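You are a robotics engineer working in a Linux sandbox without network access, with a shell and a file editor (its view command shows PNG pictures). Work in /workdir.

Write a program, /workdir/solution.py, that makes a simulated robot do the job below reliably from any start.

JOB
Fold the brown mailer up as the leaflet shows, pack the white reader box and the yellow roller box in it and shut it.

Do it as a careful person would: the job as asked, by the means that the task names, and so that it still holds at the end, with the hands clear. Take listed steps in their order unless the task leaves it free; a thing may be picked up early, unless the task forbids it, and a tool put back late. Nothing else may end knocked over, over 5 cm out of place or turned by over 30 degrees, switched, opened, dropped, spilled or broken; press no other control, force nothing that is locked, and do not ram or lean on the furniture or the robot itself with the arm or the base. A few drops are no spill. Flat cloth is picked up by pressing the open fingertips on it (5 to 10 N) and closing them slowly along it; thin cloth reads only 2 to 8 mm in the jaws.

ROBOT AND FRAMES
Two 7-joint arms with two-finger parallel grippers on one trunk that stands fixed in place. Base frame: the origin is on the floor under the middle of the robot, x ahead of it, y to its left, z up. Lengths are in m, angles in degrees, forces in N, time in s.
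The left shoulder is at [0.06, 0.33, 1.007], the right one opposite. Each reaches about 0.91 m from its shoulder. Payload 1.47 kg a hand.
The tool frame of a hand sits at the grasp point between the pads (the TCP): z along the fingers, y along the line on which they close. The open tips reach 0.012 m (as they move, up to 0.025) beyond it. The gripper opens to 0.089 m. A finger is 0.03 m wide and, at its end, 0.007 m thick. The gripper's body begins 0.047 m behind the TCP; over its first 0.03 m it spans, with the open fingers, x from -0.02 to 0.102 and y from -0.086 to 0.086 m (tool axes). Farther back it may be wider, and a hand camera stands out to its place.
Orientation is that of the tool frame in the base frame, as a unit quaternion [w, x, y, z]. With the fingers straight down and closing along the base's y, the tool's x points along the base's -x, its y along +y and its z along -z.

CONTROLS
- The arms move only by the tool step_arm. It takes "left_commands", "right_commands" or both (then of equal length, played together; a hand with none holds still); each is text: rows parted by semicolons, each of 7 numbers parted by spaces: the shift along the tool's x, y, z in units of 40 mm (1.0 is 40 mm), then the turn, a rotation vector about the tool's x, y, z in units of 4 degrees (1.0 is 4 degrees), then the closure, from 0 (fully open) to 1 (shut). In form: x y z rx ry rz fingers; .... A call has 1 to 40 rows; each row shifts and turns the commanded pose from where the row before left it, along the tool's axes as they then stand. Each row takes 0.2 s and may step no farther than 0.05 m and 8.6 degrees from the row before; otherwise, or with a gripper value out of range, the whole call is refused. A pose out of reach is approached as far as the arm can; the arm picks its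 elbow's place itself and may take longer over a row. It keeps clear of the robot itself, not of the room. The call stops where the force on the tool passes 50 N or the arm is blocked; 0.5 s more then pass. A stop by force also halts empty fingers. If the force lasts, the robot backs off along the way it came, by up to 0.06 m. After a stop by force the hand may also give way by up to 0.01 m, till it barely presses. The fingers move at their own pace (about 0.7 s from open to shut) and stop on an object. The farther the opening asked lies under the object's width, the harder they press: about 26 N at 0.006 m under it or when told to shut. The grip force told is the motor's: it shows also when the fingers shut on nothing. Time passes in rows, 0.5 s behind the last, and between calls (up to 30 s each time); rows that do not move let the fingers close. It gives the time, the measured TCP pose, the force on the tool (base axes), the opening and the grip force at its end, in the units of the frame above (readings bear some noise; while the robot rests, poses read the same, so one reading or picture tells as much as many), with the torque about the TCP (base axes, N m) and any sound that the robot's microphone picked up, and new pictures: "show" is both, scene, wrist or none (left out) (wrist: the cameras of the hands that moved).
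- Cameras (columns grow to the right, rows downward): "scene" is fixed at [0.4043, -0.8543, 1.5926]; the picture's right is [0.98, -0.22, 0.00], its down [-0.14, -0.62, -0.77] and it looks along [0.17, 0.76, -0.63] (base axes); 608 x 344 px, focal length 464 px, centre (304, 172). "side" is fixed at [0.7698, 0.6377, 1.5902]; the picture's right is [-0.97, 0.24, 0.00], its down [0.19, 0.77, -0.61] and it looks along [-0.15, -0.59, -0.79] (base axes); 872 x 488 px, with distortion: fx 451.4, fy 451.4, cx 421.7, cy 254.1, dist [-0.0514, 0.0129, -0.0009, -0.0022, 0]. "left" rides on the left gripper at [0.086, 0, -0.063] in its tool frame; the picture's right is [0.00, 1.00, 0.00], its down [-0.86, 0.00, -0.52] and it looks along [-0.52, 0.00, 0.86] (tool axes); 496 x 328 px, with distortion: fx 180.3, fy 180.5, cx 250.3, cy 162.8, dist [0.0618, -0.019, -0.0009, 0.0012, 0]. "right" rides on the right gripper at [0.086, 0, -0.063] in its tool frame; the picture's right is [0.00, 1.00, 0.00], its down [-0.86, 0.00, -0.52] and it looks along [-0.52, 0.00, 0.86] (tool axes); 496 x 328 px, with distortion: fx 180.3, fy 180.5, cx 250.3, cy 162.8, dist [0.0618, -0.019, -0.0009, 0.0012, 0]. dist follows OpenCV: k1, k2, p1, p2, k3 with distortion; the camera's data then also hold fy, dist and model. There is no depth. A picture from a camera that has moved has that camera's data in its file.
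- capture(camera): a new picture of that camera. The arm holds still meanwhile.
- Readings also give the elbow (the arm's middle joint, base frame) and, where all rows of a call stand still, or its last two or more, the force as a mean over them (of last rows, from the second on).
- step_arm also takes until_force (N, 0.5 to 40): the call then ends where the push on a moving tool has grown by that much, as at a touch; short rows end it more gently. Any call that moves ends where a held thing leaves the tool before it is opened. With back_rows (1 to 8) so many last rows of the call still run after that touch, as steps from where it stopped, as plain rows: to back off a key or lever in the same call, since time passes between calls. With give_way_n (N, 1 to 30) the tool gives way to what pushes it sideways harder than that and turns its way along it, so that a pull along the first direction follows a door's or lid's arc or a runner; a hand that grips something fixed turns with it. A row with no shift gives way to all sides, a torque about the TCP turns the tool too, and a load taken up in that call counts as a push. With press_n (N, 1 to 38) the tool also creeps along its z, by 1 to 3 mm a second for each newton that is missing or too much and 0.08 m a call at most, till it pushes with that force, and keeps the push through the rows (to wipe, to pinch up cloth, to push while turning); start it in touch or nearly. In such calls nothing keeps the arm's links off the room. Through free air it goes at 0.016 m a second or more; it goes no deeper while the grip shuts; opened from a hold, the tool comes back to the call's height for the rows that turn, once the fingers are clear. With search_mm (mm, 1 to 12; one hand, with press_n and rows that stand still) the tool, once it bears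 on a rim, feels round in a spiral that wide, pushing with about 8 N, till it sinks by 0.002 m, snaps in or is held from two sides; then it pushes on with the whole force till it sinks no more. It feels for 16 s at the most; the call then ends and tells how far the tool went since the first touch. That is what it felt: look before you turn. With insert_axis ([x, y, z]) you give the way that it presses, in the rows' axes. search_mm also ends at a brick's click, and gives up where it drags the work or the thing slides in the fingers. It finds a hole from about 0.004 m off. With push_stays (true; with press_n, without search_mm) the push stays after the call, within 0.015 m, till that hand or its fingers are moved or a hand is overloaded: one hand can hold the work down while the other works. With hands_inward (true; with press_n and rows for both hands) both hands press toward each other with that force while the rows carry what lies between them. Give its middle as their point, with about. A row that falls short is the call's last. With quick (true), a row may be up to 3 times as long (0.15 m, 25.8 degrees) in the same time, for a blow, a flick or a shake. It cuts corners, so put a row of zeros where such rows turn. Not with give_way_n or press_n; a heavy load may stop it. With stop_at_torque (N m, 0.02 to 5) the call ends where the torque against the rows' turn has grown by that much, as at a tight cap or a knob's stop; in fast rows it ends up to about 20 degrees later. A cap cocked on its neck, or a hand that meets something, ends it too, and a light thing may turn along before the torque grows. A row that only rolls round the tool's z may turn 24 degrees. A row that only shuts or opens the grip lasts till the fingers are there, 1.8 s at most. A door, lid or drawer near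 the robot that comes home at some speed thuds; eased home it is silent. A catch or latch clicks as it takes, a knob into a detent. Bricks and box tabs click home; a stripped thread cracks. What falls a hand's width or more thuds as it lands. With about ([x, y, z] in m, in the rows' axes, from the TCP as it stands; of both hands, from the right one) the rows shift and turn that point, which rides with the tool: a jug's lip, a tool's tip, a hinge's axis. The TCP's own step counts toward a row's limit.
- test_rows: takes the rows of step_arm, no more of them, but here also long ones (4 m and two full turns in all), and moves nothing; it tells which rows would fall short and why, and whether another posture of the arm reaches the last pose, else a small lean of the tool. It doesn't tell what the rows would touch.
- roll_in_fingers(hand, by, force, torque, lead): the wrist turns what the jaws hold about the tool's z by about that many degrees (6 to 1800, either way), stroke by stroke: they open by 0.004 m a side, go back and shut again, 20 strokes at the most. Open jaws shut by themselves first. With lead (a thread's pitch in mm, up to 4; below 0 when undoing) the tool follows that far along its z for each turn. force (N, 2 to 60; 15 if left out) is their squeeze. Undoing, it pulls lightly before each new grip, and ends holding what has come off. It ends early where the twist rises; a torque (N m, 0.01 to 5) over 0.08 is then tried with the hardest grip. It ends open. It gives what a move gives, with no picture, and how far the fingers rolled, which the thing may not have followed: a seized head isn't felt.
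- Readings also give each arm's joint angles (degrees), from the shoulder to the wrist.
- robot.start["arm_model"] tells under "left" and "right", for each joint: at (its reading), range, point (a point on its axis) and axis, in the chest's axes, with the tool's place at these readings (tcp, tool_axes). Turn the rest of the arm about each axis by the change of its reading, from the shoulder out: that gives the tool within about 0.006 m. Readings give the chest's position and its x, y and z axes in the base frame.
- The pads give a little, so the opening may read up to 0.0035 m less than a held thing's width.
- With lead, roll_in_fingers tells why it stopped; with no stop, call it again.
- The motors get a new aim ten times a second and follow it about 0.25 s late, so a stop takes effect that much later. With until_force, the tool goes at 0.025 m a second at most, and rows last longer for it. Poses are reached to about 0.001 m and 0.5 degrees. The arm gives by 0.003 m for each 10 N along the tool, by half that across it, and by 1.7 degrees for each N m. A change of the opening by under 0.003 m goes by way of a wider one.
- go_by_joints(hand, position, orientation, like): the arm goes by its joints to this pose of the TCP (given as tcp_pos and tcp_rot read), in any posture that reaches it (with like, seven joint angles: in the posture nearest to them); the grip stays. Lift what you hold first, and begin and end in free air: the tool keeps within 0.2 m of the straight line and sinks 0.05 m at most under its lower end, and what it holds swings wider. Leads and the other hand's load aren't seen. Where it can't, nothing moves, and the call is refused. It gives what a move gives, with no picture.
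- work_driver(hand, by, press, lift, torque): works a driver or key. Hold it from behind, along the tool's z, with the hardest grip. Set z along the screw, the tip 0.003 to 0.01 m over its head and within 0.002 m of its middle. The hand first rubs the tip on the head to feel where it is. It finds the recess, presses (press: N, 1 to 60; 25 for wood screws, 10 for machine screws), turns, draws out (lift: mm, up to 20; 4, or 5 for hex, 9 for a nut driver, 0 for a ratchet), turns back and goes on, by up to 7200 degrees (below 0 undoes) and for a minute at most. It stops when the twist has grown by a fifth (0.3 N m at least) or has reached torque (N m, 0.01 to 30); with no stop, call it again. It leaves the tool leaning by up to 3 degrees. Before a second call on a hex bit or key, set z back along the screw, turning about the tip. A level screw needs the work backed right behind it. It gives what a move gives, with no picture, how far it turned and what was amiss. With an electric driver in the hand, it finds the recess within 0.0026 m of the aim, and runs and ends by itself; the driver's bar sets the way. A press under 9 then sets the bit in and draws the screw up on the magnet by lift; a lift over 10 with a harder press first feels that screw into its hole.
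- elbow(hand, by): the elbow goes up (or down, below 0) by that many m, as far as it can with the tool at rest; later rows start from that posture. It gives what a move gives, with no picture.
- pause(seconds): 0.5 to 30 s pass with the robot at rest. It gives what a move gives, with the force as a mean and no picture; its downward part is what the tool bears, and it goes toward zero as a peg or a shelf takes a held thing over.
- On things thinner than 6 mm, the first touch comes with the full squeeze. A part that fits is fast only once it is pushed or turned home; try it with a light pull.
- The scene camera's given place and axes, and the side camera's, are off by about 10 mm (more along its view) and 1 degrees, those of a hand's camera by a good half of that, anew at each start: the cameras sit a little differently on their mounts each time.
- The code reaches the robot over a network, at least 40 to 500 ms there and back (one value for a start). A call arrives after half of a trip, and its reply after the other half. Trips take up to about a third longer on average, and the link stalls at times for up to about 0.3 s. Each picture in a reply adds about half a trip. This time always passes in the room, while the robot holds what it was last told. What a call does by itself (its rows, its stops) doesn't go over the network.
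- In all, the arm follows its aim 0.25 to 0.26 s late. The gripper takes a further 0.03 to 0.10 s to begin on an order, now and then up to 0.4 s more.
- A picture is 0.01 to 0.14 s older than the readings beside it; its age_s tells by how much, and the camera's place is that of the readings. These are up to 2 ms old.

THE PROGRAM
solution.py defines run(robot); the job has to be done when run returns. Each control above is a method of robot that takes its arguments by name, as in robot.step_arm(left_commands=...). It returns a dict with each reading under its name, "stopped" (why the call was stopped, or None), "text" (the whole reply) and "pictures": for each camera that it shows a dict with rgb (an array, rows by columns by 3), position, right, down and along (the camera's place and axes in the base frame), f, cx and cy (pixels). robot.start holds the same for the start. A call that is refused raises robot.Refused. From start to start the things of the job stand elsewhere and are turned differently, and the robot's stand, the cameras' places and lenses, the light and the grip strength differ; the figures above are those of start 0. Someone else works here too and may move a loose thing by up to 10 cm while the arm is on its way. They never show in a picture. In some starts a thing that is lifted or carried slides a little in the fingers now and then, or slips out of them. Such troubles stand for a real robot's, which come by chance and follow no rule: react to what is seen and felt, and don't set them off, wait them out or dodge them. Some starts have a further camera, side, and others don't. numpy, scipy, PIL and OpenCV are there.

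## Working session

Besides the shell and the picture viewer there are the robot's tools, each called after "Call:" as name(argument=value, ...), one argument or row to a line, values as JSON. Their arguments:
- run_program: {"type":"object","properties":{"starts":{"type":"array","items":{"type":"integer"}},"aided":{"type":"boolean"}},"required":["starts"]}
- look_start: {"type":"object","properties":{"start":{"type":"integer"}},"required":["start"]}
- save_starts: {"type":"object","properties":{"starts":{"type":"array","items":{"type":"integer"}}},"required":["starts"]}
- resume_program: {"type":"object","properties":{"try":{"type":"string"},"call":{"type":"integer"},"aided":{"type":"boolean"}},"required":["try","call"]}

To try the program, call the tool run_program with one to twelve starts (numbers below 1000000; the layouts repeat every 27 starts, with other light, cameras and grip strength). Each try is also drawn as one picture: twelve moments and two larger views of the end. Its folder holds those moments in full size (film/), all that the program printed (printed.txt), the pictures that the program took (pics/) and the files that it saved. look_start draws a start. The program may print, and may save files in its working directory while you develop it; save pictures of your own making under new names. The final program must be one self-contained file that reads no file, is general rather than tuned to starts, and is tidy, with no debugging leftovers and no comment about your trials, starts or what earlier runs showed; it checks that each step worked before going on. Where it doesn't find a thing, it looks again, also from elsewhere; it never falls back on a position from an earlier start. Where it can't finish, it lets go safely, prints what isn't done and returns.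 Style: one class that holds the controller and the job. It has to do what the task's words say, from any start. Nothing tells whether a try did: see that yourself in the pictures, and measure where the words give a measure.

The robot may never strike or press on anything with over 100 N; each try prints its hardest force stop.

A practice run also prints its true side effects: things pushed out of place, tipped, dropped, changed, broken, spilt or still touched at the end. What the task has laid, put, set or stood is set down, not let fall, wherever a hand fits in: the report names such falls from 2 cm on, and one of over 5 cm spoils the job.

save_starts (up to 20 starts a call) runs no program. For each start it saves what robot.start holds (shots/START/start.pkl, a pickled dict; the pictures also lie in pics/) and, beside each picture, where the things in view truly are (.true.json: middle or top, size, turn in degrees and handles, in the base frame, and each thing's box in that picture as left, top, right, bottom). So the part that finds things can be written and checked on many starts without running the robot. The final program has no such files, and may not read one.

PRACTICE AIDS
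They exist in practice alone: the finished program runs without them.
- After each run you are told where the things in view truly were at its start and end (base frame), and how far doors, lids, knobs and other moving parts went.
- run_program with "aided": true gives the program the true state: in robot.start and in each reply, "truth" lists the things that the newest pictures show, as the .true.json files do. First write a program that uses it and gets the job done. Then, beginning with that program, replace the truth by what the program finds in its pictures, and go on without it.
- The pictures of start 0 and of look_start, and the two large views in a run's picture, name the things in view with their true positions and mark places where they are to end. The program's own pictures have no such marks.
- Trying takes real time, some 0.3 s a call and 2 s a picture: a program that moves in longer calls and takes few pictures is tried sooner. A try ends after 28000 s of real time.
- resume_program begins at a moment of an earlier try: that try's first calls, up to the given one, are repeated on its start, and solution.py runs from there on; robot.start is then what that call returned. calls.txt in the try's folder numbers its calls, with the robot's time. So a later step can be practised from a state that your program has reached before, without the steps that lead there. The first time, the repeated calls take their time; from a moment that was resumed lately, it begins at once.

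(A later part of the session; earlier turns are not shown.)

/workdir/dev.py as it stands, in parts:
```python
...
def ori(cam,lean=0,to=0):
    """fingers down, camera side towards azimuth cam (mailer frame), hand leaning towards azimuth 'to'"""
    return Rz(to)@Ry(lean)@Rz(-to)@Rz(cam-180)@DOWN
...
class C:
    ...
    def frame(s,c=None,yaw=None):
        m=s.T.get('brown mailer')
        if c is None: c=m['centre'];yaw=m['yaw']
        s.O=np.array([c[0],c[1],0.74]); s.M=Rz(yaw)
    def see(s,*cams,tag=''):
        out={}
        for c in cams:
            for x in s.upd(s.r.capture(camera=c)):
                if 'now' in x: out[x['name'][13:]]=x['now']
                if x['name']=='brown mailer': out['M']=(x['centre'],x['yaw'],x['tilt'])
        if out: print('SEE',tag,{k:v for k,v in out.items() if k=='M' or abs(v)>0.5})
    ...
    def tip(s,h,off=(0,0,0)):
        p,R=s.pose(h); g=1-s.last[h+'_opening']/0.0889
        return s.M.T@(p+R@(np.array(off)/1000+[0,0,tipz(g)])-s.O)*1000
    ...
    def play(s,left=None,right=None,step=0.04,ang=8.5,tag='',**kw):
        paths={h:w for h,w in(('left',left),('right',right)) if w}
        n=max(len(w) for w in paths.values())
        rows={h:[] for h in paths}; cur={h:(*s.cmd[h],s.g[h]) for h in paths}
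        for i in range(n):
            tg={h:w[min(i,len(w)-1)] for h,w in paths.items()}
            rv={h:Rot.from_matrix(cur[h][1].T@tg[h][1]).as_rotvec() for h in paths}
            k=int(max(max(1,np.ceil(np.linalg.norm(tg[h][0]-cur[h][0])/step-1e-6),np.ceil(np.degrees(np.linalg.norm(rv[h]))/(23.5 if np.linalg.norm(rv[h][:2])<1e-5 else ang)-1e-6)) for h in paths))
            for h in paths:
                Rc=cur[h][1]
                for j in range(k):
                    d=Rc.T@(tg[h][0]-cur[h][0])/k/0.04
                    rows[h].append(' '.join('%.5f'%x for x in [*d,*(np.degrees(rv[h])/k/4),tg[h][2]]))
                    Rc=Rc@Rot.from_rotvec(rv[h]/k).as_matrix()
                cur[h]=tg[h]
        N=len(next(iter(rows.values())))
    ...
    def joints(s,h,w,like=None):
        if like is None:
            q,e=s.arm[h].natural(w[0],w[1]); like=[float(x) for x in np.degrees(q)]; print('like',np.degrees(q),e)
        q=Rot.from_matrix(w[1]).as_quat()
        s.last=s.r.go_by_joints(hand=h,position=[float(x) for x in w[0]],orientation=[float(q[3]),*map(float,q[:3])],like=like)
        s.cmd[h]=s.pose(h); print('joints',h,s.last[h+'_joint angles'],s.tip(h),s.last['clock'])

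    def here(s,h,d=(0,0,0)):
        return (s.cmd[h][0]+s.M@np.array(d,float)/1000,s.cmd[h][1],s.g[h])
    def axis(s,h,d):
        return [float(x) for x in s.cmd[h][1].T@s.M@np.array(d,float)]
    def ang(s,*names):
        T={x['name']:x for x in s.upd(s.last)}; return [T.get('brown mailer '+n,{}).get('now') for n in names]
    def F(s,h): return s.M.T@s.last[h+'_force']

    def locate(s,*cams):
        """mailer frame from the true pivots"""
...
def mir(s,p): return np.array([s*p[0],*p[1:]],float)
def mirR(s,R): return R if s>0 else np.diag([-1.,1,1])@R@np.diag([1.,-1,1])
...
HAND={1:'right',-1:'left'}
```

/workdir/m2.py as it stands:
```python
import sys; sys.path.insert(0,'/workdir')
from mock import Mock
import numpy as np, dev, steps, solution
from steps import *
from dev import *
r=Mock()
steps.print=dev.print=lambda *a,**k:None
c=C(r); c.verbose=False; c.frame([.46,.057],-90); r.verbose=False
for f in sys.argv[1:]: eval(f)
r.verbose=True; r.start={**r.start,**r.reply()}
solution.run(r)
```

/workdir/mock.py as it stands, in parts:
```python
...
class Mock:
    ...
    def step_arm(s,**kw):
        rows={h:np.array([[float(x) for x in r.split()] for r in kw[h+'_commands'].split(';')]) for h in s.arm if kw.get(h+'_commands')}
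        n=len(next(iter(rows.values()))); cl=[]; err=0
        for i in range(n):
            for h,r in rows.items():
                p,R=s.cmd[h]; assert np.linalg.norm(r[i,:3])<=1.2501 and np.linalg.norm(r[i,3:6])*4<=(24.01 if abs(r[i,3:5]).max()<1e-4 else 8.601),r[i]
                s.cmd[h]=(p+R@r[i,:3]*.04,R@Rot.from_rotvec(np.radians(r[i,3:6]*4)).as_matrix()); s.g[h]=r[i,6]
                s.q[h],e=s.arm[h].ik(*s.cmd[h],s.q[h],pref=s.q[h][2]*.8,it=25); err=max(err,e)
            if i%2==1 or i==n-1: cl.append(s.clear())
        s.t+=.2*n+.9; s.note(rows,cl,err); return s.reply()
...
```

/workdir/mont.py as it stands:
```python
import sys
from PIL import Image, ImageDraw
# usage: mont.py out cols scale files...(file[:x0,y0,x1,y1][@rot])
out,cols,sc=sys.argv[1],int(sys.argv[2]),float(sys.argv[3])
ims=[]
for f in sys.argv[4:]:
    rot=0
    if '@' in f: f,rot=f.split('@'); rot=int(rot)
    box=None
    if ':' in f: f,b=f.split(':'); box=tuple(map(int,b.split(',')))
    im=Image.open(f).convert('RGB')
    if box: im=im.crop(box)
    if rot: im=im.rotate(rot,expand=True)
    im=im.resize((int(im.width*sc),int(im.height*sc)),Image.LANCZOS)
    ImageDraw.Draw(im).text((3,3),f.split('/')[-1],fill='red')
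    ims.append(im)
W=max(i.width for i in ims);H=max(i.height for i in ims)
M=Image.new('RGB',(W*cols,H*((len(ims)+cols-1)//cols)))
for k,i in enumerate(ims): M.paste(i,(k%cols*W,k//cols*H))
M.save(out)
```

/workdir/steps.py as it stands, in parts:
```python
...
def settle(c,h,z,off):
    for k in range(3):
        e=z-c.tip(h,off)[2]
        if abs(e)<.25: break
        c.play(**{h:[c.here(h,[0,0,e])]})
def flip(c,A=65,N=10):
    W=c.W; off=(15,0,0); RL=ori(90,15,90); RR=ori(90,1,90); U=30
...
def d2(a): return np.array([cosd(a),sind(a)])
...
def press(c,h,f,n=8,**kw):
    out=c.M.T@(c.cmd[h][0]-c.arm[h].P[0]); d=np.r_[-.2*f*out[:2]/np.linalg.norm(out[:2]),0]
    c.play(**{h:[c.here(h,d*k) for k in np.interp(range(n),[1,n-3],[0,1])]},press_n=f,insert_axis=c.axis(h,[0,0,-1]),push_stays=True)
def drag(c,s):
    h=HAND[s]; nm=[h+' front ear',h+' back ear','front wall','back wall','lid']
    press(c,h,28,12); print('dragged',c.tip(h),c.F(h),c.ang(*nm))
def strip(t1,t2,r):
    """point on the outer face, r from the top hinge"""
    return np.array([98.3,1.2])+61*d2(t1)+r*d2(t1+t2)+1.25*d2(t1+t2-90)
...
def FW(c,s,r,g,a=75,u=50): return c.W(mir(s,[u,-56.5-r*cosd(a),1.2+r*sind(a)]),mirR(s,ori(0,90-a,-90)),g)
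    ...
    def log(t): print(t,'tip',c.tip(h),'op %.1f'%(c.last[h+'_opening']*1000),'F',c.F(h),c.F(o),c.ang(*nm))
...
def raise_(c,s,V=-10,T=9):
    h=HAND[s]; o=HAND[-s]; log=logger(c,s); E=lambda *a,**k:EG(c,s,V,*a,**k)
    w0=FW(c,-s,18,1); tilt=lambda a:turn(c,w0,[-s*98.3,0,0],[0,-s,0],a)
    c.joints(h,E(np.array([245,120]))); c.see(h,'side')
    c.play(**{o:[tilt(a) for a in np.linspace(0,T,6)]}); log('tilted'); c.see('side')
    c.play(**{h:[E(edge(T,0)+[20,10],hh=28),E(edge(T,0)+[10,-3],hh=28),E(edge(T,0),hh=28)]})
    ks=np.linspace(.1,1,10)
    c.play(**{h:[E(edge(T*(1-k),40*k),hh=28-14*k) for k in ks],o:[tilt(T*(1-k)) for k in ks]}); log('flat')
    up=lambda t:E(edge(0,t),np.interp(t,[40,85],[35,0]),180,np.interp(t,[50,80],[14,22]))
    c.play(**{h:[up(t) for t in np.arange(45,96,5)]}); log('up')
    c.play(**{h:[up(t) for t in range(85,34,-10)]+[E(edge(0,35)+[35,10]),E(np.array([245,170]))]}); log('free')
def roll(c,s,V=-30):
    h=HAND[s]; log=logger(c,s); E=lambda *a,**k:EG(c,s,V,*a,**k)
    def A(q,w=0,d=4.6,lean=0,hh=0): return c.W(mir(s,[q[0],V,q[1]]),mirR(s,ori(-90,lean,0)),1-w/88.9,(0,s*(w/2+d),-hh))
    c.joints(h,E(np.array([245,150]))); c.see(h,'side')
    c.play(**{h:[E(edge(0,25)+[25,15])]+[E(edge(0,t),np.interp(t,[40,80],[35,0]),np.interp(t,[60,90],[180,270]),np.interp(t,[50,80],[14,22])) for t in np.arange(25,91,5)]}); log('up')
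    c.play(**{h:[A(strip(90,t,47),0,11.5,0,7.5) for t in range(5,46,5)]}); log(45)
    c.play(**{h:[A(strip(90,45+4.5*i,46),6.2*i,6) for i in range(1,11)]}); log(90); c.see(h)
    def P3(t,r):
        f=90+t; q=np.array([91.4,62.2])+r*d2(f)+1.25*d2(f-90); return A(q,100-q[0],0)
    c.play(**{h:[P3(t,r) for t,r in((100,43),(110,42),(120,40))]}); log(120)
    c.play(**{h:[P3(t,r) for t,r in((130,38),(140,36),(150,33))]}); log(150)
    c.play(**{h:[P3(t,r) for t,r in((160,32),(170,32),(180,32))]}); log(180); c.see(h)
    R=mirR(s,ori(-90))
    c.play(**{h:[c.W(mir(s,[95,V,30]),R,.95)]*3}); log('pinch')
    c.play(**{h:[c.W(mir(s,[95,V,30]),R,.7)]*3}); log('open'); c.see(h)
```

```bash
cd /workdir; grep -v "^like\|^joints" runs/032_start25/printed.txt | cut -c1-200 | head -48; ls runs/032_start25/pics | grep png | tail -5; tail -8 runs/032_start25/calls.txt | cut -c1-120
```

```text
   (left the tool: again)
LOC [0.46, 0.056, 0.742] -90.0 0 {'front wall': 74.2, 'left front ear': -7.2, 'back wall': 69.9, 'left back ear': -0.6, 'right front ear': -6.6, 'right back ear': -0.6} t 83.3
grab [-49.9 -61.2  17.8] [-1.2 -2.7 18.2] 0.003
ear90 [ 1.2  0.5 -0.2] [88.1, 74.2, 0.2, None]
earover [-0.5  0.2 -0.1] [146.4, 74.2, 0.2, None]
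earfree [75.1, 74.2]
ear90 [ 0.9 -0.7  0.2] [90.1, 78.3, 0.2, None]
earover [0.3 0.4 0.9] [151.0, 66.7, 0.2, 6.7]
earfree [77.1, 66.4]
LOC [0.46, 0.056, 0.742] -90.0 0 {'front wall': 74.3, 'right front ear': 75.1, 'right back ear': 77.0, 'back wall': 66.0, 'left front ear': -7.1, 'lid': 6.4} t 109.1
grab [ 50.7 -61.5  18.4] [ 3.5 -1.9 18.2] 0.0034
ear90 [-0.1  0.4 -0.4] [90.1, 74.2, 0.5, None]
earover [-0.4  0.3  0. ] [146.2, 74.2, 0.5, None]
earfree [74.7, 74.2]
ear90 [-0.3  1.1  0. ] [89.7, 79.7, 0.5, None]
earover [-1.2 -0.5  0. ] [151.2, 66.0, 0.5, 6.4]
earfree [77.4, 65.9]
SEE  {'M': ([0.459, 0.057, 0.742], -90.0, 0), 'front wall': 74.2, 'right front ear': 75.1, 'right back ear': 77.0, 'back wall': 65.9, 'left front ear': 74.7}
tilted tip [-249.1  -10.6   99.7] op 0.1 F [-0.5  0.4 -0.6] [-1.9  0.3 11.9] [0.1, -0.1, 0.1, 74.7, None, 74.9, 65.9]
SEE  {'M': ([0.459, 0.056, 0.753], -90.0, 7), 'front wall': 74.9, 'right front ear': 75.0, 'right outer wall': 7.0, 'right back ear': 77.0, 'back wall': 65.9, 'left front ear': 74.7}
flat tip [-200.6   -9.9   64.1] op 0.1 F [-1.3  0.8 -0.4] [ 4.6 -0.3 14.6] [32.8, 8.4, 7.5, 74.7, 77.4, 75.0, 65.9]
up tip [-102.   -10.2  106.3] op 0.1 F [-1.8  0.5 -0.3] [ 4.5 -1.  14.8] [90.9, 8.9, 7.5, 92.0, 91.9, 75.0, 65.8]
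free tip [-249.3   -9.3  149.5] op 0.1 F [ 0.7 -0.   0.3] [ 4.1 -1.1 14.2] [42.8, 1.3, 1.4, 74.7, None, 75.0, 65.8]
LOC [0.46, 0.057, 0.741] -90.2 0 {'front wall': 71.2, 'left front ear': 74.7, 'left wall top': 1.3, 'left inner wall': 1.4, 'left outer wall': 42.7, 'right front ear': 75.0, 'left back ear': 77.4, 'ri
LOC [0.46, 0.057, 0.742] -90.0 0 {'front wall': 75.1, 'left front ear': 74.7, 'left outer wall': 42.4, 'left wall top': 1.3, 'left back ear': 77.3, 'left inner wall': 1.4, 'back wall': 64.7, 'right fr
grab [-50.2 -61.3  19.4] [0.6 1.4 0.2] 0.0029
SEE  {'M': ([0.46, 0.057, 0.742], -90.0, 0), 'front wall': 75.1, 'left front ear': 74.6, 'left outer wall': 42.2, 'left wall top': 1.3, 'left back ear': 77.3, 'left inner wall': 1.3, 'back wall': 63.3
tilted tip [249.3 -10.6  99.9] op 0.0 F [-1.  -0.1  0.3] [ 0.9 -1.7  3.4] [0.6, -0.0, -0.0, 75.0, None, 75.1, 63.3]
SEE  {'M': ([0.46, 0.058, 0.757], -90.0, 9), 'front wall': 75.1, 'left front ear': 74.6, 'left outer wall': 42.2, 'left wall top': 1.3, 'left back ear': 77.3, 'left inner wall': 1.3, 'back wall': 63.3
flat tip [200.4  -9.3  63.1] op 0.0 F [ 0.8 -0.3 -1.2] [-0.6  0.7  0.4] [31.9, 7.9, 7.0, 75.0, 76.9, 75.1, 63.3]
up tip [101.7 -10.6 106.6] op 0.0 F [ 1.8 -0.4  0.5] [-0.7  0.4  1.7] [90.8, 8.4, 7.1, 91.8, 91.6, 75.1, None]
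free tip [249.8 -11.1 150.2] op 0.0 F [1.2 0.6 0.4] [-0.8 -0.2  2. ] [42.7, 1.4, 1.4, 75.1, None, 75.1, 63.3]
LOC [0.46, 0.057, 0.741] -89.8 0 {'left inner wall': 1.3, 'right inner wall': 1.3, 'left wall top': 1.3, 'right wall top': 1.3, 'left front ear': 74.6, 'left outer wall': 42.2, 'right outer wall': 42.
SEE  {'M': ([0.46, 0.057, 0.741], -90.0, 0), 'right inner wall': 1.3, 'right wall top': 1.3, 'right front ear': 75.1, 'right back ear': 77.0, 'right outer wall': 42.4, 'left inner wall': 1.3, 'lid': 6
pinched [94.8  0.1 26.5] [-0.5  0.6  0.2] [88.8, 77.1, 73.6, 63.2, 42.1]
dragged [94.6  4.3 10.1] [ 3.4  1.8 28.4] [89.2, 76.5, 92.4, 63.2, 6.1]
LOC [0.459, 0.058, 0.742] -89.6 1 {'right outer wall': 41.6, 'right front ear': 89.2, 'right back ear': 76.5, 'right wall top': 1.2, 'right inner wall': 1.3, 'front wall': 92.4, 'back wall': 63.2, 'le
SEE  {'M': ([0.459, 0.058, 0.742], -90.0, 1), 'right outer wall': 41.6, 'right front ear': 89.5, 'right back ear': 76.5, 'right wall top': 1.2, 'right inner wall': 1.3, 'front wall': 92.4, 'back wall'
Traceback (most recent call last):
  File "solution.py", line 10, in run
    pinch_ears(c,1); drag(c,1); c.locate('side'); roll(c,-1)
                                                  ~~~~^^^^^^
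  File "/workdir/steps.py", line 123, in roll
    c.play(**{h:[E(edge(0,25)+[25,15])]+[E(edge(0,t),np.interp(t,[40,80],[35,0]),np.interp(t,[60,90],[180,270]),np.interp(t,[50,80],[14,22])) for t in np.arange(25,91,5)]}); log('up')
108_side.png
112_right.png
115_side.png
118_left.png
119_side.png
84 184.1 s step_arm
85 184.4 s capture
86 186.8 s step_arm
87 190.0 s step_arm
88 190.3 s capture
89 196.0 s go_by_joints
90 196.4 s capture
91 196.8 s capture
```

```bash
cd /workdir; sed -n '74,86p' runs/032_start25/calls.txt | cut -c1-80
python - <<'E'
s=open('dev.py').read()
s=s.replace("(23.5 if np.linalg.norm(rv[h][:2])<1e-5 else ang)","(23.5 if np.linalg.norm(rv[h][:2])<1e-5 and np.linalg.norm(tg[h][0]-cur[h][0])<1e-6 else ang)")
open('dev.py','w').write(s)
s=open('mock.py').read()
s=s.replace("abs(r[i,3:5]).max()<1e-4","abs(r[i,:5]).max()<1e-4")
open('mock.py','w').write(s)
s=open('steps.py').read()
s+='''def upright(c,s):
    """hand s takes the ears while the other holds the front wall"""
    h,o=HAND[s],HAND[-s]; nm=[h+' front ear',h+' back ear','front wall','back wall',h+' outer wall']; R=mirR(s,ori(-90,9,-90)); Z=31
    W=lambda u,z,g,v=6.5:c.W(mir(s,[u,v,z]),R,g)
    c.joints(h,W(125,150,1,-30)); c.play(**{h:[W(100,110,.7)],o:[FW(c,-s,18,1,a) for a in (80,85,91)]}); press(c,o,10,5); c.locate(h,'side')
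    c.play(**{h:[W(100,90,.7),W(100,Z+4,.7),W(98,Z,.8),W(96,Z,.9),W(95,Z,1),W(95,Z,1)]}); print('pinched',c.tip(h),c.F(h),c.ang(*nm))
    c.play(**{h:[W(95,z,1,v) for z,v in((26,4),(21,2),(16,0))]}); print('mid',c.tip(h),c.F(h),c.F(o),c.ang(*nm))
    drag(c,s)
    c.play(**{o:[FW(c,-s,18,1,91),FW(c,-s,18,.7,91),FW(c,-s,18,.6,91),FW(c,-s,110,.6,91),c.W(mir(-s,[200,-40,170]),mirR(-s,ori(0,10,0)),1)]})
'''
open('steps.py','w').write(s)
E
cat > solution.py <<'E'
import sys; sys.path.insert(0,'/workdir')
from steps import *
def run(robot):
    c=C(robot); c.verbose=False; c.frame([.46,.057],-90.0); c.g['left']=1
    upright(c,1); c.locate('side'); roll(c,-1)
E
python m2.py "c.joints('left',FW(c,-1,18,1))" "c.joints('right',EG(c,1,-10,np.array([245,170])))" 2>&1 | cut -c1-150 | awk '{for(i=1;i<NF;i++) if($i=="hands"&&($(i+1)<25||$(i+3)<20)) print} /IKERR/ || /rror/'
```

```text
74 163.9 s capture
75 166.1 s step_arm
76 166.4 s capture
77 168.2 s step_arm
78 171.1 s step_arm
79 174.1 s step_arm
80 176.9 s step_arm
81 180.2 s step_arm
82 180.5 s capture
83 182.7 s go_by_joints
84 184.1 s step_arm
85 184.4 s capture
86 186.8 s step_arm
```

Call:
resume_program(
  try="032_start25",
  call=80,
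  aided=true,
)

```text
start 25: the program ran to its end; ended at 223 s after 25 calls; force stops 0; side effects: spares right front ear is still touched; spares right back ear is still touched; spares right side is still touched; spares left inner is still touched; picture: runs/033_start25/film.png
truly, at the start (base frame, m): brown mailer middle [0.459, 0.057, 0.741], turned -91.0 degrees; white reader box middle [0.629, -0.264, 0.749], turned 149.0 degrees; brown mailer inside top [0.463, 0.057, 0.743], turned -91.0 degrees; yellow roller box middle [0.692, 0.27, 0.749], turned 108.0 degrees; brown mailer left inner wall middle [0.461, 0.253, 0.741], turned to 0.0 degrees (shut 90.0, open 0.0); brown mailer left wall top middle [0.461, 0.22, 0.741], turned to 0.0 degrees (shut 90.0, open 0.0); brown mailer left outer wall middle [0.461, 0.186, 0.741], turned to -0.0 degrees (shut 90.0, open 0.0); brown mailer left front ear middle [0.375, 0.178, 0.741], turned to -0.0 degrees (shut 90.0, open 0.0); red keypad box middle [0.508, 0.344, 0.749], turned -99.0 degrees; brown mailer left back ear middle [0.546, 0.176, 0.741], turned to 0.0 degrees (shut 90.0, open 0.0); spare printer module middle [0.607, 0.294, 0.756], turned -68.0 degrees; brown mailer front wall middle [0.373, 0.058, 0.741], turned to 0.0 degrees (shut 90.0, open 0.0); brown mailer right inner wall middle [0.458, -0.139, 0.741], turned to 0.0 degrees (shut 90.0, open 0.0); brown mailer right wall top middle [0.458, -0.106, 0.741], turned to 0.0 degrees (shut 90.0, open 0.0); brown mailer left lid wing middle [0.633, 0.165, 0.741], turned to 0.0 degrees (shut 90.0, open 0.0); brown mailer back wall middle [0.547, 0.056, 0.741], turned to -0.0 degrees (shut 90.0, open 0.0)
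truly, at the end (base frame, m): brown mailer middle [0.461, 0.057, 0.742], turned -90.0 degrees; white reader box middle [0.629, -0.264, 0.749], turned 149.0 degrees; yellow roller box middle [0.692, 0.27, 0.749], turned 108.0 degrees; brown mailer left front ear middle [0.43, 0.152, 0.771], turned to 89.5 degrees (shut 90.0, open 0.0); brown mailer right front ear middle [0.43, -0.037, 0.77], turned to 91.0 degrees (shut 90.0, open 0.0); brown mailer right outer wall middle [0.46, -0.065, 0.76], turned to 37.6 degrees (shut 90.0, open 0.0); brown mailer left wall top middle [0.461, 0.153, 0.805], turned to 61.1 degrees (shut 90.0, open 0.0); brown mailer left inner wall middle [0.461, 0.142, 0.777], turned to 103.8 degrees (shut 90.0, open 0.0); brown mailer right back ear middle [0.492, -0.037, 0.771], turned to 91.0 degrees (shut 90.0, open 0.0); brown mailer left outer wall middle [0.461, 0.156, 0.773], turned to 89.7 degrees (shut 90.0, open 0.0); brown mailer right wall top middle [0.46, -0.092, 0.781], turned to 1.2 degrees (shut 90.0, open 0.0); brown mailer left back ear middle [0.492, 0.152, 0.771], turned to 89.5 degrees (shut 90.0, open 0.0); brown mailer right inner wall middle [0.46, -0.118, 0.802], turned to 1.3 degrees (shut 90.0, open 0.0); brown mailer front wall middle [0.405, 0.057, 0.772], turned to 91.6 degrees (shut 90.0, open 0.0); brown mailer right lid wing middle [0.512, -0.053, 0.858], turned to 0.2 degrees (shut 90.0, open 0.0); brown mailer left lid wing middle [0.512, 0.166, 0.858], turned to 0.5 degrees (shut 90.0, open 0.0)
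truly, parts that move: brown mailer left inner wall turns from 90 (shut) to 0 (open) degrees: 0 at the start, 0 to 114.9 on the way, 103.8 at the end; brown mailer left wall top turns from 90 (shut) to 0 (open) degrees: 0 at the start, -0.1 to 68.3 on the way, 61.1 at the end; brown mailer left outer wall turns from 90 (shut) to 0 (open) degrees: -0 at the start, -0 to 90.9 on the way, 89.7 at the end; brown mailer left front ear turns from 90 (shut) to 0 (open) degrees: -0 at the start, -7.2 to 146.2 on the way, 89.5 at the end; brown mailer left back ear turns from 90 (shut) to 0 (open) degrees: 0 at the start, -0.6 to 151.2 on the way, 89.5 at the end; brown mailer front wall turns from 90 (shut) to 0 (open) degrees: 0 at the start, 0 to 92.4 on the way, 91.6 at the end; brown mailer right inner wall turns from 90 (shut) to 0 (open) degrees: 0 at the start, 0 to 7.1 on the way, 1.3 at the end; brown mailer right wall top turns from 90 (shut) to 0 (open) degrees: 0 at the start, 0 to 8.4 on the way, 1.2 at the end
outer wall': 37.6, 'right back ear': 92.1, 'right wall top': 1.3, 'right inner wall': 1.3, 'front wall': 92.4, 'back wall': 71.4, 'left inner wall': 1.3, 'lid': 6.1, 'left wall top': 1.2} t 194.0
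like [ -16.4   -5.2   -0.   139.6   38.2   62.9 -129.6] 5.11681773378163e-08
joints left [-11.2, -5.2, -5.3, 139.5, 37.7, 62.7, -129.0] [-249.9  -30.3  130.5] 199.8
SEE  {'M': ([0.46, 0.057, 0.741], -90.0, 0), 'right front ear': 92.1, 'right outer wall': 37.6, 'right back ear': 92.1, 'right wall top': 1.2, 'right inner wall': 1.3, 'front wall': 92.4, 'back wall': 75.6, 'left inner wall': 1.3, 'lid': 6.1, 'left wall top': 1.2}
up tip [-108.6  -30.5  107.3] op 0.1 F [-0.8  0.3 -0.5] [ 2.5 -0.9 25.5] [88.5, 4.4, 3.8, 89.5, None, 92.4, None]
45 tip [-77.4 -30.8  88. ] op 0.1 F [-2.8 -0.8  1.1] [ 2.2 -2.4 26. ] [90.4, 36.4, 12.9, 89.9, 90.0, 92.4, None]
90 tip [-87.7 -30.4  64.5] op 62.2 F [ 2.2 -0.   3.1] [ 1.5 -2.7 27.5] [90.2, 68.2, 24.7, 89.9, 89.7, 92.4, None]
SEE  {'M': ([0.46, 0.057, 0.741], -90.0, 0), 'right front ear': 91.9, 'right outer wall': 37.6, 'left wall top': 68.3, 'right back ear': 91.9, 'left inner wall': 24.7, 'left front ear': 89.9, 'right wall top': 1.2, 'left outer wall': 90.1, 'left back ear': 89.7, 'right inner wall': 1.3, 'front wall': 92.4}
120 tip [-78.  -29.6  44.9] op 45.3 F [ 0.1 -0.8  3. ] [ 3.  -3.2 27. ] [90.2, 68.1, 53.2, 89.7, 89.8, 91.5, None]
   (left the tool: again)
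150 tip [-86.1 -29.3  35.9] op 26.8 F [-0.4  1.3  2.1] [ 4.  -4.6 27.2] [90.4, 61.5, 86.3, 90.0, 90.0, 91.5, None]
180 tip [-94.6 -29.2  32.6] op 10.4 F [-1.   0.3  3.1] [ 2.3 -2.7 25.3] [90.4, 64.9, 112.8, 90.0, 90.0, 91.4, None]
SEE  {'M': ([0.46, 0.057, 0.741], -90.0, 0), 'right front ear': 91.2, 'left front ear': 89.9, 'left wall top': 64.9, 'right outer wall': 37.6, 'left inner wall': 112.8, 'right back ear': 91.2, 'left outer wall': 90.4, 'right wall top': 1.2, 'left back ear': 90.0, 'right inner wall': 1.3, 'front wall': 91.4}
pinch tip [-95.1 -29.1  32.2] op 9.2 F [-2.5 -0.8  3.9] [ 2.3 -2.9 25.2] [90.4, 64.9, 114.9, 89.9, 89.9, 91.4, None]
open tip [-94.9 -29.5  30.2] op 26.4 F [-0.6  0.7 -0.2] [ 3.8 -3.1 24. ] [89.8, 61.9, 105.6, 89.5, 89.5, 91.6, None]
SEE  {'M': ([0.461, 0.057, 0.742], -90.0, 0), 'left front ear': 89.5, 'right front ear': 91.0, 'right outer wall': 37.6, 'left wall top': 61.5, 'left inner wall': 104.7, 'right back ear': 91.0, 'left outer wall': 89.7, 'right wall top': 1.2, 'left back ear': 89.5, 'right inner wall': 1.3, 'front wall': 91.6}
```

```bash
cd /workdir; grep -v "^like\|^joints" runs/033_start25/printed.txt | cut -c1-200 | head -12
```

```text
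LOC [0.46, 0.057, 0.742] -90.0 0 {'front wall': 90.8, 'left front ear': 86.3, 'left outer wall': 37.6, 'right inner wall': 1.3, 'right wall top': 1.3, 'right back ear': 77.0, 'right front ear': 86.3, 
pinched [95.   7.1 30.5] [ 1.3 -0.1  0.3] [90.4, 90.3, 90.8, 63.6, 37.6]
mid [91.5  7.2 30.2] [ 2.2  3.6 20.6] [-1.1  1.2  8.6] [94.4, 94.2, 91.4, 63.8, 37.6]
dragged [92.5  5.9 28.1] [ 1.9  5.5 27.7] [93.1, 93.0, 91.6, 66.5, None]
LOC [0.46, 0.057, 0.741] -90.0 0 {'right front ear': 92.2, 'right outer wall': 37.6, 'right back ear': 92.1, 'right wall top': 1.3, 'right inner wall': 1.3, 'front wall': 92.4, 'back wall': 71.4, 'lef
SEE  {'M': ([0.46, 0.057, 0.741], -90.0, 0), 'right front ear': 92.1, 'right outer wall': 37.6, 'right back ear': 92.1, 'right wall top': 1.2, 'right inner wall': 1.3, 'front wall': 92.4, 'back wall':
up tip [-108.6  -30.5  107.3] op 0.1 F [-0.8  0.3 -0.5] [ 2.5 -0.9 25.5] [88.5, 4.4, 3.8, 89.5, None, 92.4, None]
45 tip [-77.4 -30.8  88. ] op 0.1 F [-2.8 -0.8  1.1] [ 2.2 -2.4 26. ] [90.4, 36.4, 12.9, 89.9, 90.0, 92.4, None]
90 tip [-87.7 -30.4  64.5] op 62.2 F [ 2.2 -0.   3.1] [ 1.5 -2.7 27.5] [90.2, 68.2, 24.7, 89.9, 89.7, 92.4, None]
SEE  {'M': ([0.46, 0.057, 0.741], -90.0, 0), 'right front ear': 91.9, 'right outer wall': 37.6, 'left wall top': 68.3, 'right back ear': 91.9, 'left inner wall': 24.7, 'left front ear': 89.9, 'right w
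120 tip [-78.  -29.6  44.9] op 45.3 F [ 0.1 -0.8  3. ] [ 3.  -3.2 27. ] [90.2, 68.1, 53.2, 89.7, 89.8, 91.5, None]
   (left the tool: again)
```

```bash
cd /workdir; python - <<'E'
s=open('steps.py').read()
s=s.replace("""W(96,Z,.9),W(95,Z,1),W(95,Z,1)]}); print('pinched',c.tip(h),c.F(h),c.ang(*nm))
    c.play(**{h:[W(95,z,1,v) for z,v in((26,4),(21,2),(16,0))]}); print('mid',c.tip(h),c.F(h),c.F(o),c.ang(*nm))
    drag(c,s)""","""W(96,Z,.9),W(95,Z,G),W(95,Z,G),W(95,Z,G)]}); print('pinched',c.tip(h),c.F(h),c.ang(*nm),c.last[h+'_grip_force'],c.last[h+'_opening'])
    c.play(**{h:[W(95,z,G,v) for z,v in((26,4),(21,2),(16,0))]}); print('mid',c.tip(h),c.F(h),c.F(o),c.ang(*nm),c.last[h+'_grip_force'])
    drag(c,s)""").replace("def upright(c,s):","def upright(c,s,G=.988):")
s=s.replace("""    c.play(**{h:[A(strip(90,t,47),0,11.5,0,7.5) for t in range(5,46,5)]}); log(45)
""","""    c.play(**{h:[A(strip(90,t,47),0,11.5,0,7.5) for t in range(5,46,5)]}); log(45); c.see('side')
""")
s=s.replace("""    c.play(**{h:[c.W(mir(s,[95,V,30]),R,.7)]*3}); log('open'); c.see(h)
""","""    c.see(h,'side')
""")
open('steps.py','w').write(s)
E
```

```text
(no output)
```

Call:
resume_program(
  try="032_start25",
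  call=80,
  aided=true,
)

```text
start 25: the program ran to its end; ended at 222 s after 26 calls; force stops 0; side effects: spares right front ear is still touched; spares right back ear is still touched; spares right side is still touched; spares left side is still touched; spares left inner is still touched; picture: runs/034_start25/film.png
truly, at the start (base frame, m): brown mailer middle [0.459, 0.057, 0.741], turned -91.0 degrees; white reader box middle [0.629, -0.264, 0.749], turned 149.0 degrees; brown mailer inside top [0.463, 0.057, 0.743], turned -91.0 degrees; yellow roller box middle [0.692, 0.27, 0.749], turned 108.0 degrees; brown mailer left inner wall middle [0.461, 0.253, 0.741], turned to 0.0 degrees (shut 90.0, open 0.0); brown mailer left wall top middle [0.461, 0.22, 0.741], turned to 0.0 degrees (shut 90.0, open 0.0); brown mailer left outer wall middle [0.461, 0.186, 0.741], turned to -0.0 degrees (shut 90.0, open 0.0); brown mailer left front ear middle [0.375, 0.178, 0.741], turned to -0.0 degrees (shut 90.0, open 0.0); red keypad box middle [0.508, 0.344, 0.749], turned -99.0 degrees; brown mailer left back ear middle [0.546, 0.176, 0.741], turned to 0.0 degrees (shut 90.0, open 0.0); spare printer module middle [0.607, 0.294, 0.756], turned -68.0 degrees; brown mailer front wall middle [0.373, 0.058, 0.741], turned to 0.0 degrees (shut 90.0, open 0.0); brown mailer right inner wall middle [0.458, -0.139, 0.741], turned to 0.0 degrees (shut 90.0, open 0.0); brown mailer right wall top middle [0.458, -0.106, 0.741], turned to 0.0 degrees (shut 90.0, open 0.0); brown mailer left lid wing middle [0.633, 0.165, 0.741], turned to 0.0 degrees (shut 90.0, open 0.0); brown mailer back wall middle [0.547, 0.056, 0.741], turned to -0.0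 degrees (shut 90.0, open 0.0)
truly, at the end (base frame, m): brown mailer middle [0.46, 0.057, 0.741], turned -90.0 degrees; white reader box middle [0.629, -0.264, 0.749], turned 149.0 degrees; yellow roller box middle [0.692, 0.27, 0.749], turned 108.0 degrees; brown mailer right front ear middle [0.429, -0.037, 0.77], turned to 91.4 degrees (shut 90.0, open 0.0); brown mailer left front ear middle [0.43, 0.152, 0.77], turned to 89.8 degrees (shut 90.0, open 0.0); brown mailer left wall top middle [0.461, 0.152, 0.804], turned to 65.9 degrees (shut 90.0, open 0.0); brown mailer right outer wall middle [0.46, -0.066, 0.76], turned to 37.6 degrees (shut 90.0, open 0.0); brown mailer left inner wall middle [0.461, 0.149, 0.775], turned to 114.0 degrees (shut 90.0, open 0.0); brown mailer right back ear middle [0.492, -0.037, 0.771], turned to 91.4 degrees (shut 90.0, open 0.0); brown mailer left outer wall middle [0.461, 0.155, 0.772], turned to 90.3 degrees (shut 90.0, open 0.0); brown mailer right wall top middle [0.46, -0.092, 0.781], turned to 1.2 degrees (shut 90.0, open 0.0); brown mailer right inner wall middle [0.46, -0.118, 0.802], turned to 1.3 degrees (shut 90.0, open 0.0); brown mailer front wall middle [0.405, 0.057, 0.772], turned to 91.4 degrees (shut 90.0, open 0.0); brown mailer left lid wing middle [0.512, 0.166, 0.858], turned to 0.5 degrees (shut 90.0, open 0.0); brown mailer right lid wing middle [0.511, -0.053, 0.858], turned to 0.2 degrees (shut 90.0, open 0.0); brown mailer back wall middle [0.517, 0.057, 0.772], turned to 89.7 degrees (shut 90.0, open 0.0)
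truly, parts that move: brown mailer left inner wall turns from 90 (shut) to 0 (open) degrees: 0 at the start, 0 to 114 on the way, 114 at the end; brown mailer left wall top turns from 90 (shut) to 0 (open) degrees: 0 at the start, 0 to 73.9 on the way, 65.9 at the end; brown mailer left outer wall turns from 90 (shut) to 0 (open) degrees: -0 at the start, -0 to 90.4 on the way, 90.3 at the end; brown mailer left front ear turns from 90 (shut) to 0 (open) degrees: -0 at the start, -0 to 90 on the way, 89.8 at the end; brown mailer left back ear turns from 90 (shut) to 0 (open) degrees: 0 at the start, 0 to 90.7 on the way, 89.8 at the end; brown mailer front wall turns from 90 (shut) to 0 (open) degrees: 0 at the start, 0 to 92.4 on the way, 91.4 at the end; brown mailer right inner wall turns from 90 (shut) to 0 (open) degrees: 0 at the start, 0 to 1.4 on the way, 1.3 at the end; brown mailer right wall top turns from 90 (shut) to 0 (open) degrees: 0 at the start, 0 to 1.4 on the way, 1.2 at the end
194.3
like [ -16.4   -5.2   -0.   139.6   38.2   62.9 -129.6] 5.11681773378163e-08
joints left [-10.8, -5.2, -5.7, 139.6, 37.9, 62.7, -129.5] [-249.4  -30.4  130.5] 200.1
SEE  {'M': ([0.46, 0.057, 0.741], -90.0, 0), 'right front ear': 92.3, 'right outer wall': 37.6, 'right back ear': 92.3, 'right wall top': 1.2, 'right inner wall': 1.3, 'front wall': 92.4, 'back wall': 74.1, 'left inner wall': 1.3, 'lid': 6.1, 'left wall top': 1.2}
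up tip [-109.7  -30.5  107. ] op 0.0 F [-0.1 -0.5 -0.3] [ 3.  -0.2 27.3] [87.9, 4.4, 3.8, 89.4, None, 92.4, None]
45 tip [-77.8 -30.3  88.1] op 0.0 F [-2.7 -0.4  0.9] [ 2.3 -2.1 26.7] [90.4, 35.4, 13.1, 89.9, 90.7, 92.4, None]
SEE  {'M': ([0.46, 0.057, 0.742], -90.0, 0), 'right front ear': 92.2, 'right outer wall': 37.6, 'left inner wall': 13.1, 'right back ear': 92.2, 'right wall top': 1.2, 'left wall top': 35.7, 'left front ear': 89.9, 'right inner wall': 1.3, 'left outer wall': 90.4, 'left back ear': 90.6, 'front wall': 92.4}
90 tip [-88.4 -30.2  64.8] op 62.8 F [ 1.4 -1.   5.4] [ 2.1 -1.2 26.1] [88.7, 73.7, 19.5, 90.0, 90.6, 92.4, None]
SEE  {'M': ([0.46, 0.057, 0.741], -90.0, 0), 'right front ear': 92.1, 'right outer wall': 37.6, 'left wall top': 73.9, 'right back ear': 92.1, 'left inner wall': 19.2, 'left front ear': 90.0, 'right wall top': 1.2, 'left outer wall': 88.7, 'left back ear': 90.3, 'right inner wall': 1.3, 'front wall': 92.4}
   (left the tool: again)
120 tip [-77.6 -28.9  44.6] op 44.3 F [ 0.4 -0.3  3.1] [ 4.  -4.3 26.9] [90.3, 65.6, 54.9, 89.9, 89.9, 91.5, None]
150 tip [-86.2 -28.6  35.3] op 27.2 F [-0.1  1.9  4.7] [ 3.1 -3.8 25.6] [90.4, 66.3, 81.8, 89.9, 90.0, 91.5, None]
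180 tip [-94.2 -28.5  31.2] op 10.9 F [-1.9 -0.4  5.1] [ 3.5 -3.9 27.3] [90.4, 65.8, 111.3, 89.9, 90.0, 91.4, None]
SEE  {'M': ([0.46, 0.057, 0.741], -90.0, 0), 'right front ear': 91.6, 'left front ear': 89.9, 'left wall top': 65.8, 'right outer wall': 37.6, 'left inner wall': 111.5, 'left outer wall': 90.4, 'right back ear': 91.7, 'right wall top': 1.2, 'left back ear': 89.9, 'right inner wall': 1.3, 'front wall': 91.4}
pinch tip [-95.1 -28.8  30.6] op 9.1 F [-1.9 -1.4  4.2] [ 4.2 -3.3 23.7] [90.3, 65.9, 114.0, 89.8, 89.8, 91.4, None]
SEE  {'M': ([0.46, 0.057, 0.741], -90.0, 0), 'left front ear': 89.8, 'right front ear': 91.4, 'left wall top': 65.9, 'right outer wall': 37.6, 'left inner wall': 114.0, 'right back ear': 91.4, 'left outer wall': 90.3, 'right wall top': 1.2, 'left back ear': 89.8, 'right inner wall': 1.3, 'front wall': 91.4}
```

```bash
cd /workdir; grep -v "^like\|^joints" runs/034_start25/printed.txt | cut -c1-300 | head -8
```

```text
LOC [0.46, 0.057, 0.742] -90.0 0 {'front wall': 90.8, 'left front ear': 86.3, 'left outer wall': 37.6, 'right inner wall': 1.3, 'right wall top': 1.3, 'right back ear': 77.0, 'right front ear': 86.3, 'left wall top': 1.3, 'left back ear': 77.2, 'right outer wall': 37.6, 'back wall': 63.6} t 182.6
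pinched [95.5  6.6 30.7] [1.8 0.1 0.5] [89.9, 89.9, 90.8, 63.6, 37.6] 25.1 0.0025
mid [91.2  6.6 30. ] [ 2.1  0.7 21.6] [-0.6  0.7  9.7] [94.9, 94.7, 91.5, 63.9, 37.6] 25.6
dragged [92.6  5.3 28.3] [ 2.   3.9 26.7] [93.0, 92.9, 91.7, 66.1, None]
LOC [0.46, 0.057, 0.741] -90.0 0 {'right front ear': 92.4, 'right outer wall': 37.6, 'right back ear': 92.3, 'right wall top': 1.3, 'right inner wall': 1.3, 'front wall': 92.4, 'back wall': 70.2, 'left inner wall': 1.3, 'lid': 6.1, 'left wall top': 1.2} t 194.3
SEE  {'M': ([0.46, 0.057, 0.741], -90.0, 0), 'right front ear': 92.3, 'right outer wall': 37.6, 'right back ear': 92.3, 'right wall top': 1.2, 'right inner wall': 1.3, 'front wall': 92.4, 'back wall': 74.1, 'left inner wall': 1.3, 'lid': 6.1, 'left wall top': 1.2}
up tip [-109.7  -30.5  107. ] op 0.0 F [-0.1 -0.5 -0.3] [ 3.  -0.2 27.3] [87.9, 4.4, 3.8, 89.4, None, 92.4, None]
45 tip [-77.8 -30.3  88.1] op 0.0 F [-2.7 -0.4  0.9] [ 2.3 -2.1 26.7] [90.4, 35.4, 13.1, 89.9, 90.7, 92.4, None]
```

```bash
cd /workdir; ls runs/034_start25/pics | grep png | tr '\n' ' '; tail -3 runs/034_start25/calls.txt; R=runs/034_start25/pics; L=($(ls $R/*left.png)); python mont.py v/a.png 2 3 ${L[-3]}:130,130,400,328 ${L[-1]}:130,130,400,328
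```

```text
112_right.png 113_side.png 120_side.png 122_left.png 123_side.png 127_side.png 129_left.png 135_left.png 137_left.png 138_side.png 104 221.2 s step_arm
105 221.6 s capture
106 222.1 s capture
```

View /workdir/v/a.png

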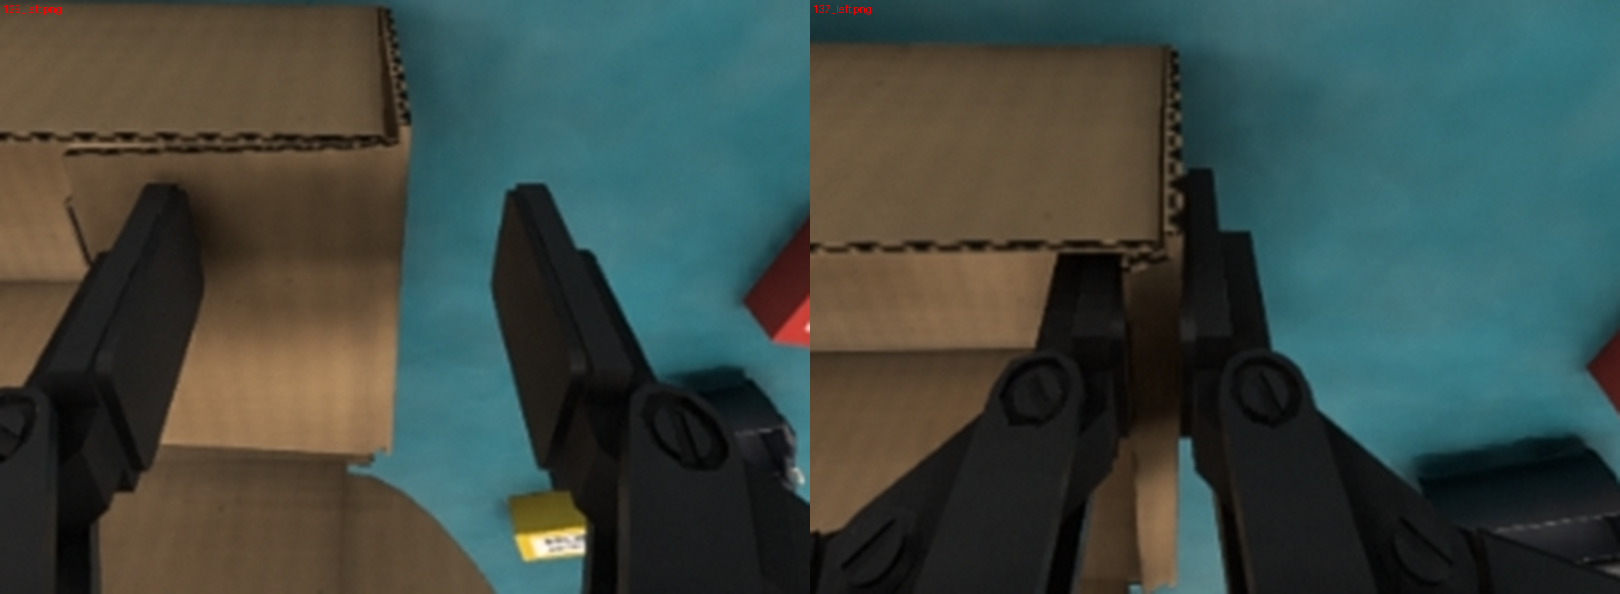

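```bash
cd /workdir
python - <<'E'
s=open('steps.py').read()
a=s.index("    c.play(**{h:[A(strip(90,45+4.5*i,46)"); b=s.index("def upright")
s=s[:a]+'''    def P2(t,r,k):
        q=strip(90,t,r); return A(q,k*(100-q[0]-4.6),4.6)
    c.play(**{h:[P2(t,r,k) for t,r,k in((50,42,0),(57,36,0),(65,30,.2),(75,24,.6),(85,20,1),(95,20,1),(105,20,1))]}); log(95); c.see(h)
    def P3(t,r):
        f=90+t; q=np.array([91.4,62.2])+r*d2(f)+1.25*d2(f-90); return A(q,100-q[0],0)
    c.play(**{h:[P3(t,r) for t,r in((110,14),(120,16),(130,18))]}); log(130)
    c.play(**{h:[P3(t,r) for t,r in((140,21),(150,25),(160,28))]}); log(160)
    c.play(**{h:[P3(t,r) for t,r in((170,32),(180,34))]}); log(180); c.see(h)
    R=mirR(s,ori(-90))
    c.play(**{h:[c.W(mir(s,[95,V,26]),R,.95)]*3}); log('pinch')
    c.play(**{h:[c.W(mir(s,[95,V,28]),R,.75)]*3}); log('open')
    c.see(h,'side')
'''+s[b:]
s=s.replace("def upright(c,s,G=.988)","def upright(c,s,G=1)").replace("""    c.play(**{h:[W(95,z,G,v) for z,v in((26,4),(21,2),(16,0))]}); print('mid',c.tip(h),c.F(h),c.F(o),c.ang(*nm),c.last[h+'_grip_force'])
    drag(c,s)""","""    for k in range(3):
        if k: c.play(**{h:[c.here(h)]*10},press_n=38,insert_axis=c.axis(h,[0,0,-1]),push_stays=True)
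        else: press(c,h,38,12)
        print('dragged',c.tip(h),c.F(h),c.F(o),c.ang(*nm))
        if c.tip(h)[2]<8: break""")
open('steps.py','w').write(s)
E
```

```text
(no output)
```

Call:
resume_program(
  try="032_start25",
  call=80,
  aided=true,
)

```text
start 25: the program ran to its end; ended at 208 s after 15 calls; force stops 1, the hardest at 59 N; side effects: spares is still touched; spares right front ear is still touched; spares right back ear is still touched; spares right side is still touched; spares left inner is still touched; picture: runs/035_start25/film.png
truly, at the start (base frame, m): brown mailer middle [0.459, 0.057, 0.741], turned -91.0 degrees; white reader box middle [0.629, -0.264, 0.749], turned 149.0 degrees; brown mailer inside top [0.463, 0.057, 0.743], turned -91.0 degrees; yellow roller box middle [0.692, 0.27, 0.749], turned 108.0 degrees; brown mailer left inner wall middle [0.461, 0.253, 0.741], turned to 0.0 degrees (shut 90.0, open 0.0); brown mailer left wall top middle [0.461, 0.22, 0.741], turned to 0.0 degrees (shut 90.0, open 0.0); brown mailer left outer wall middle [0.461, 0.186, 0.741], turned to -0.0 degrees (shut 90.0, open 0.0); brown mailer left front ear middle [0.375, 0.178, 0.741], turned to -0.0 degrees (shut 90.0, open 0.0); red keypad box middle [0.508, 0.344, 0.749], turned -99.0 degrees; brown mailer left back ear middle [0.546, 0.176, 0.741], turned to 0.0 degrees (shut 90.0, open 0.0); spare printer module middle [0.607, 0.294, 0.756], turned -68.0 degrees; brown mailer front wall middle [0.373, 0.058, 0.741], turned to 0.0 degrees (shut 90.0, open 0.0); brown mailer right inner wall middle [0.458, -0.139, 0.741], turned to 0.0 degrees (shut 90.0, open 0.0); brown mailer right wall top middle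 [0.458, -0.106, 0.741], turned to 0.0 degrees (shut 90.0, open 0.0); brown mailer left lid wing middle [0.633, 0.165, 0.741], turned to 0.0 degrees (shut 90.0, open 0.0); brown mailer back wall middle [0.547, 0.056, 0.741], turned to -0.0 degrees (shut 90.0, open 0.0)
truly, at the end (base frame, m): brown mailer middle [0.462, 0.052, 0.747], turned -89.0 degrees; white reader box middle [0.629, -0.264, 0.749], turned 149.0 degrees; brown mailer inside top [0.466, 0.052, 0.749], turned -89.0 degrees; yellow roller box middle [0.692, 0.27, 0.749], turned 108.0 degrees; brown mailer right front ear middle [0.434, -0.044, 0.77], turned to 91.4 degrees (shut 90.0, open 0.0); brown mailer right back ear middle [0.495, -0.043, 0.77], turned to 91.1 degrees (shut 90.0, open 0.0); brown mailer right outer wall middle [0.465, -0.074, 0.752], turned to 24.3 degrees (shut 90.0, open 0.0); brown mailer left inner wall middle [0.458, 0.182, 0.846], turned to 6.5 degrees (shut 90.0, open 0.0); brown mailer right wall top middle [0.466, -0.106, 0.764], turned to 1.1 degrees (shut 90.0, open 0.0); brown mailer left wall top middle [0.459, 0.175, 0.813], turned to 5.4 degrees (shut 90.0, open 0.0); brown mailer left lid wing middle [0.506, 0.156, 0.87], turned to 1.1 degrees (shut 90.0, open 0.0); brown mailer right inner wall middle [0.466, -0.137, 0.777], turned to 1.2 degrees (shut 90.0, open 0.0); brown mailer right lid wing middle [0.512, -0.063, 0.857], turned to 0.2 degrees (shut 90.0, open 0.0); brown mailer front wall middle [0.406, 0.049, 0.778], turned to 92.2 degrees (shut 90.0, open 0.0); brown mailer left outer wall middle [0.459, 0.162, 0.782], turned to 63.6 degrees (shut 90.0, open 0.0); brown mailer back wall middle [0.517, 0.052, 0.778], turned to 91.5 degrees (shut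 90.0, open 0.0)
truly, parts that move: brown mailer left inner wall turns from 90 (shut) to 0 (open) degrees: 0 at the start, 0 to 6.5 on the way, 6.5 at the end; brown mailer left wall top turns from 90 (shut) to 0 (open) degrees: 0 at the start, 0 to 5.4 on the way, 5.4 at the end; brown mailer left outer wall turns from 90 (shut) to 0 (open) degrees: -0 at the start, -0 to 63.7 on the way, 63.6 at the end; brown mailer left front ear turns from 90 (shut) to 0 (open) degrees: -0 at the start, -0 to 87.8 on the way, 87.8 at the end; brown mailer left back ear turns from 90 (shut) to 0 (open) degrees: 0 at the start, 0 to 87.1 on the way, 87.1 at the end; brown mailer front wall turns from 90 (shut) to 0 (open) degrees: 0 at the start, 0 to 92.4 on the way, 92.2 at the end; brown mailer right inner wall turns from 90 (shut) to 0 (open) degrees: 0 at the start, 0 to 1.4 on the way, 1.2 at the end; brown mailer right wall top turns from 90 (shut) to 0 (open) degrees: 0 at the start, 0 to 1.4 on the way, 1.1 at the end
like [  37.6   -4.6    0.   133.4   -7.9   44.3 -137.1] 4.7074405849980114e-08
joints right [28.3, -4.8, 9.3, 133.5, -6.8, 44.2, -138.1] [124.8 -30.8 150.3] 179.0
LOC [0.46, 0.057, 0.742] -90.0 0 {'front wall': 90.6, 'left front ear': 85.9, 'left outer wall': 36.7, 'right inner wall': 1.3, 'right wall top': 1.3, 'right back ear': 77.0, 'right front ear': 86.0, 'left wall top': 1.2, 'left back ear': 77.2, 'right outer wall': 37.2, 'back wall': 63.6} t 182.5
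pinched [95.2  7.  30.6] [ 0.7 -0.5  0.8] [90.0, 90.0, 90.6, 63.6, 37.2] 25.1 0.0029
dragged [93.5  2.6  8.7] [ 3.  -8.7 30.1] [-0.9  1.2 12.6] [91.1, 91.1, 92.4, 87.7, 37.3]
dragged [93.6  2.4  5.3] [ 4.4 -9.  38.3] [ 1.   2.7 11.3] [91.3, 91.3, 92.4, 91.6, 27.2]
LOC [0.461, 0.057, 0.742] -89.6 0 {'right front ear': 91.4, 'right back ear': 91.3, 'right outer wall': 26.5, 'right wall top': 1.2, 'right inner wall': 1.2, 'front wall': 92.4, 'back wall': 91.7, 'left inner wall': 1.2, 'lid': 5.9, 'left wall top': 1.2} t 195.6
like [ -16.4   -5.6   -0.   139.9   38.4   62.6 -129.4] 5.4055087882757576e-08
joints left [-10.1, -5.6, -6.4, 140.0, 37.8, 62.3, -129.0] [-249.8  -30.7  130.4] 201.4
SEE  {'M': ([0.461, 0.058, 0.742], -90.0, 0), 'right front ear': 91.4, 'right back ear': 91.3, 'right outer wall': 26.3, 'right wall top': 1.2, 'right inner wall': 1.2, 'front wall': 92.4, 'back wall': 91.7, 'left inner wall': 1.2, 'lid': 5.9, 'left wall top': 1.2}
STOP stopped in row 23 (left hand): the force on the tool passed its limit at 59 N (the readings are from after the stop); the commanded pose is now the measured one
SEE  {'M': ([0.462, 0.052, 0.747], -89.0, 4), 'right front ear': 91.4, 'right back ear': 91.1, 'right outer wall': 24.3, 'left inner wall': 6.4, 'right wall top': 1.1, 'left wall top': 5.4, 'left lid wing': 1.1, 'right inner wall': 1.2, 'front wall': 92.2, 'left outer wall': 63.7, 'back wall': 91.5}
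```

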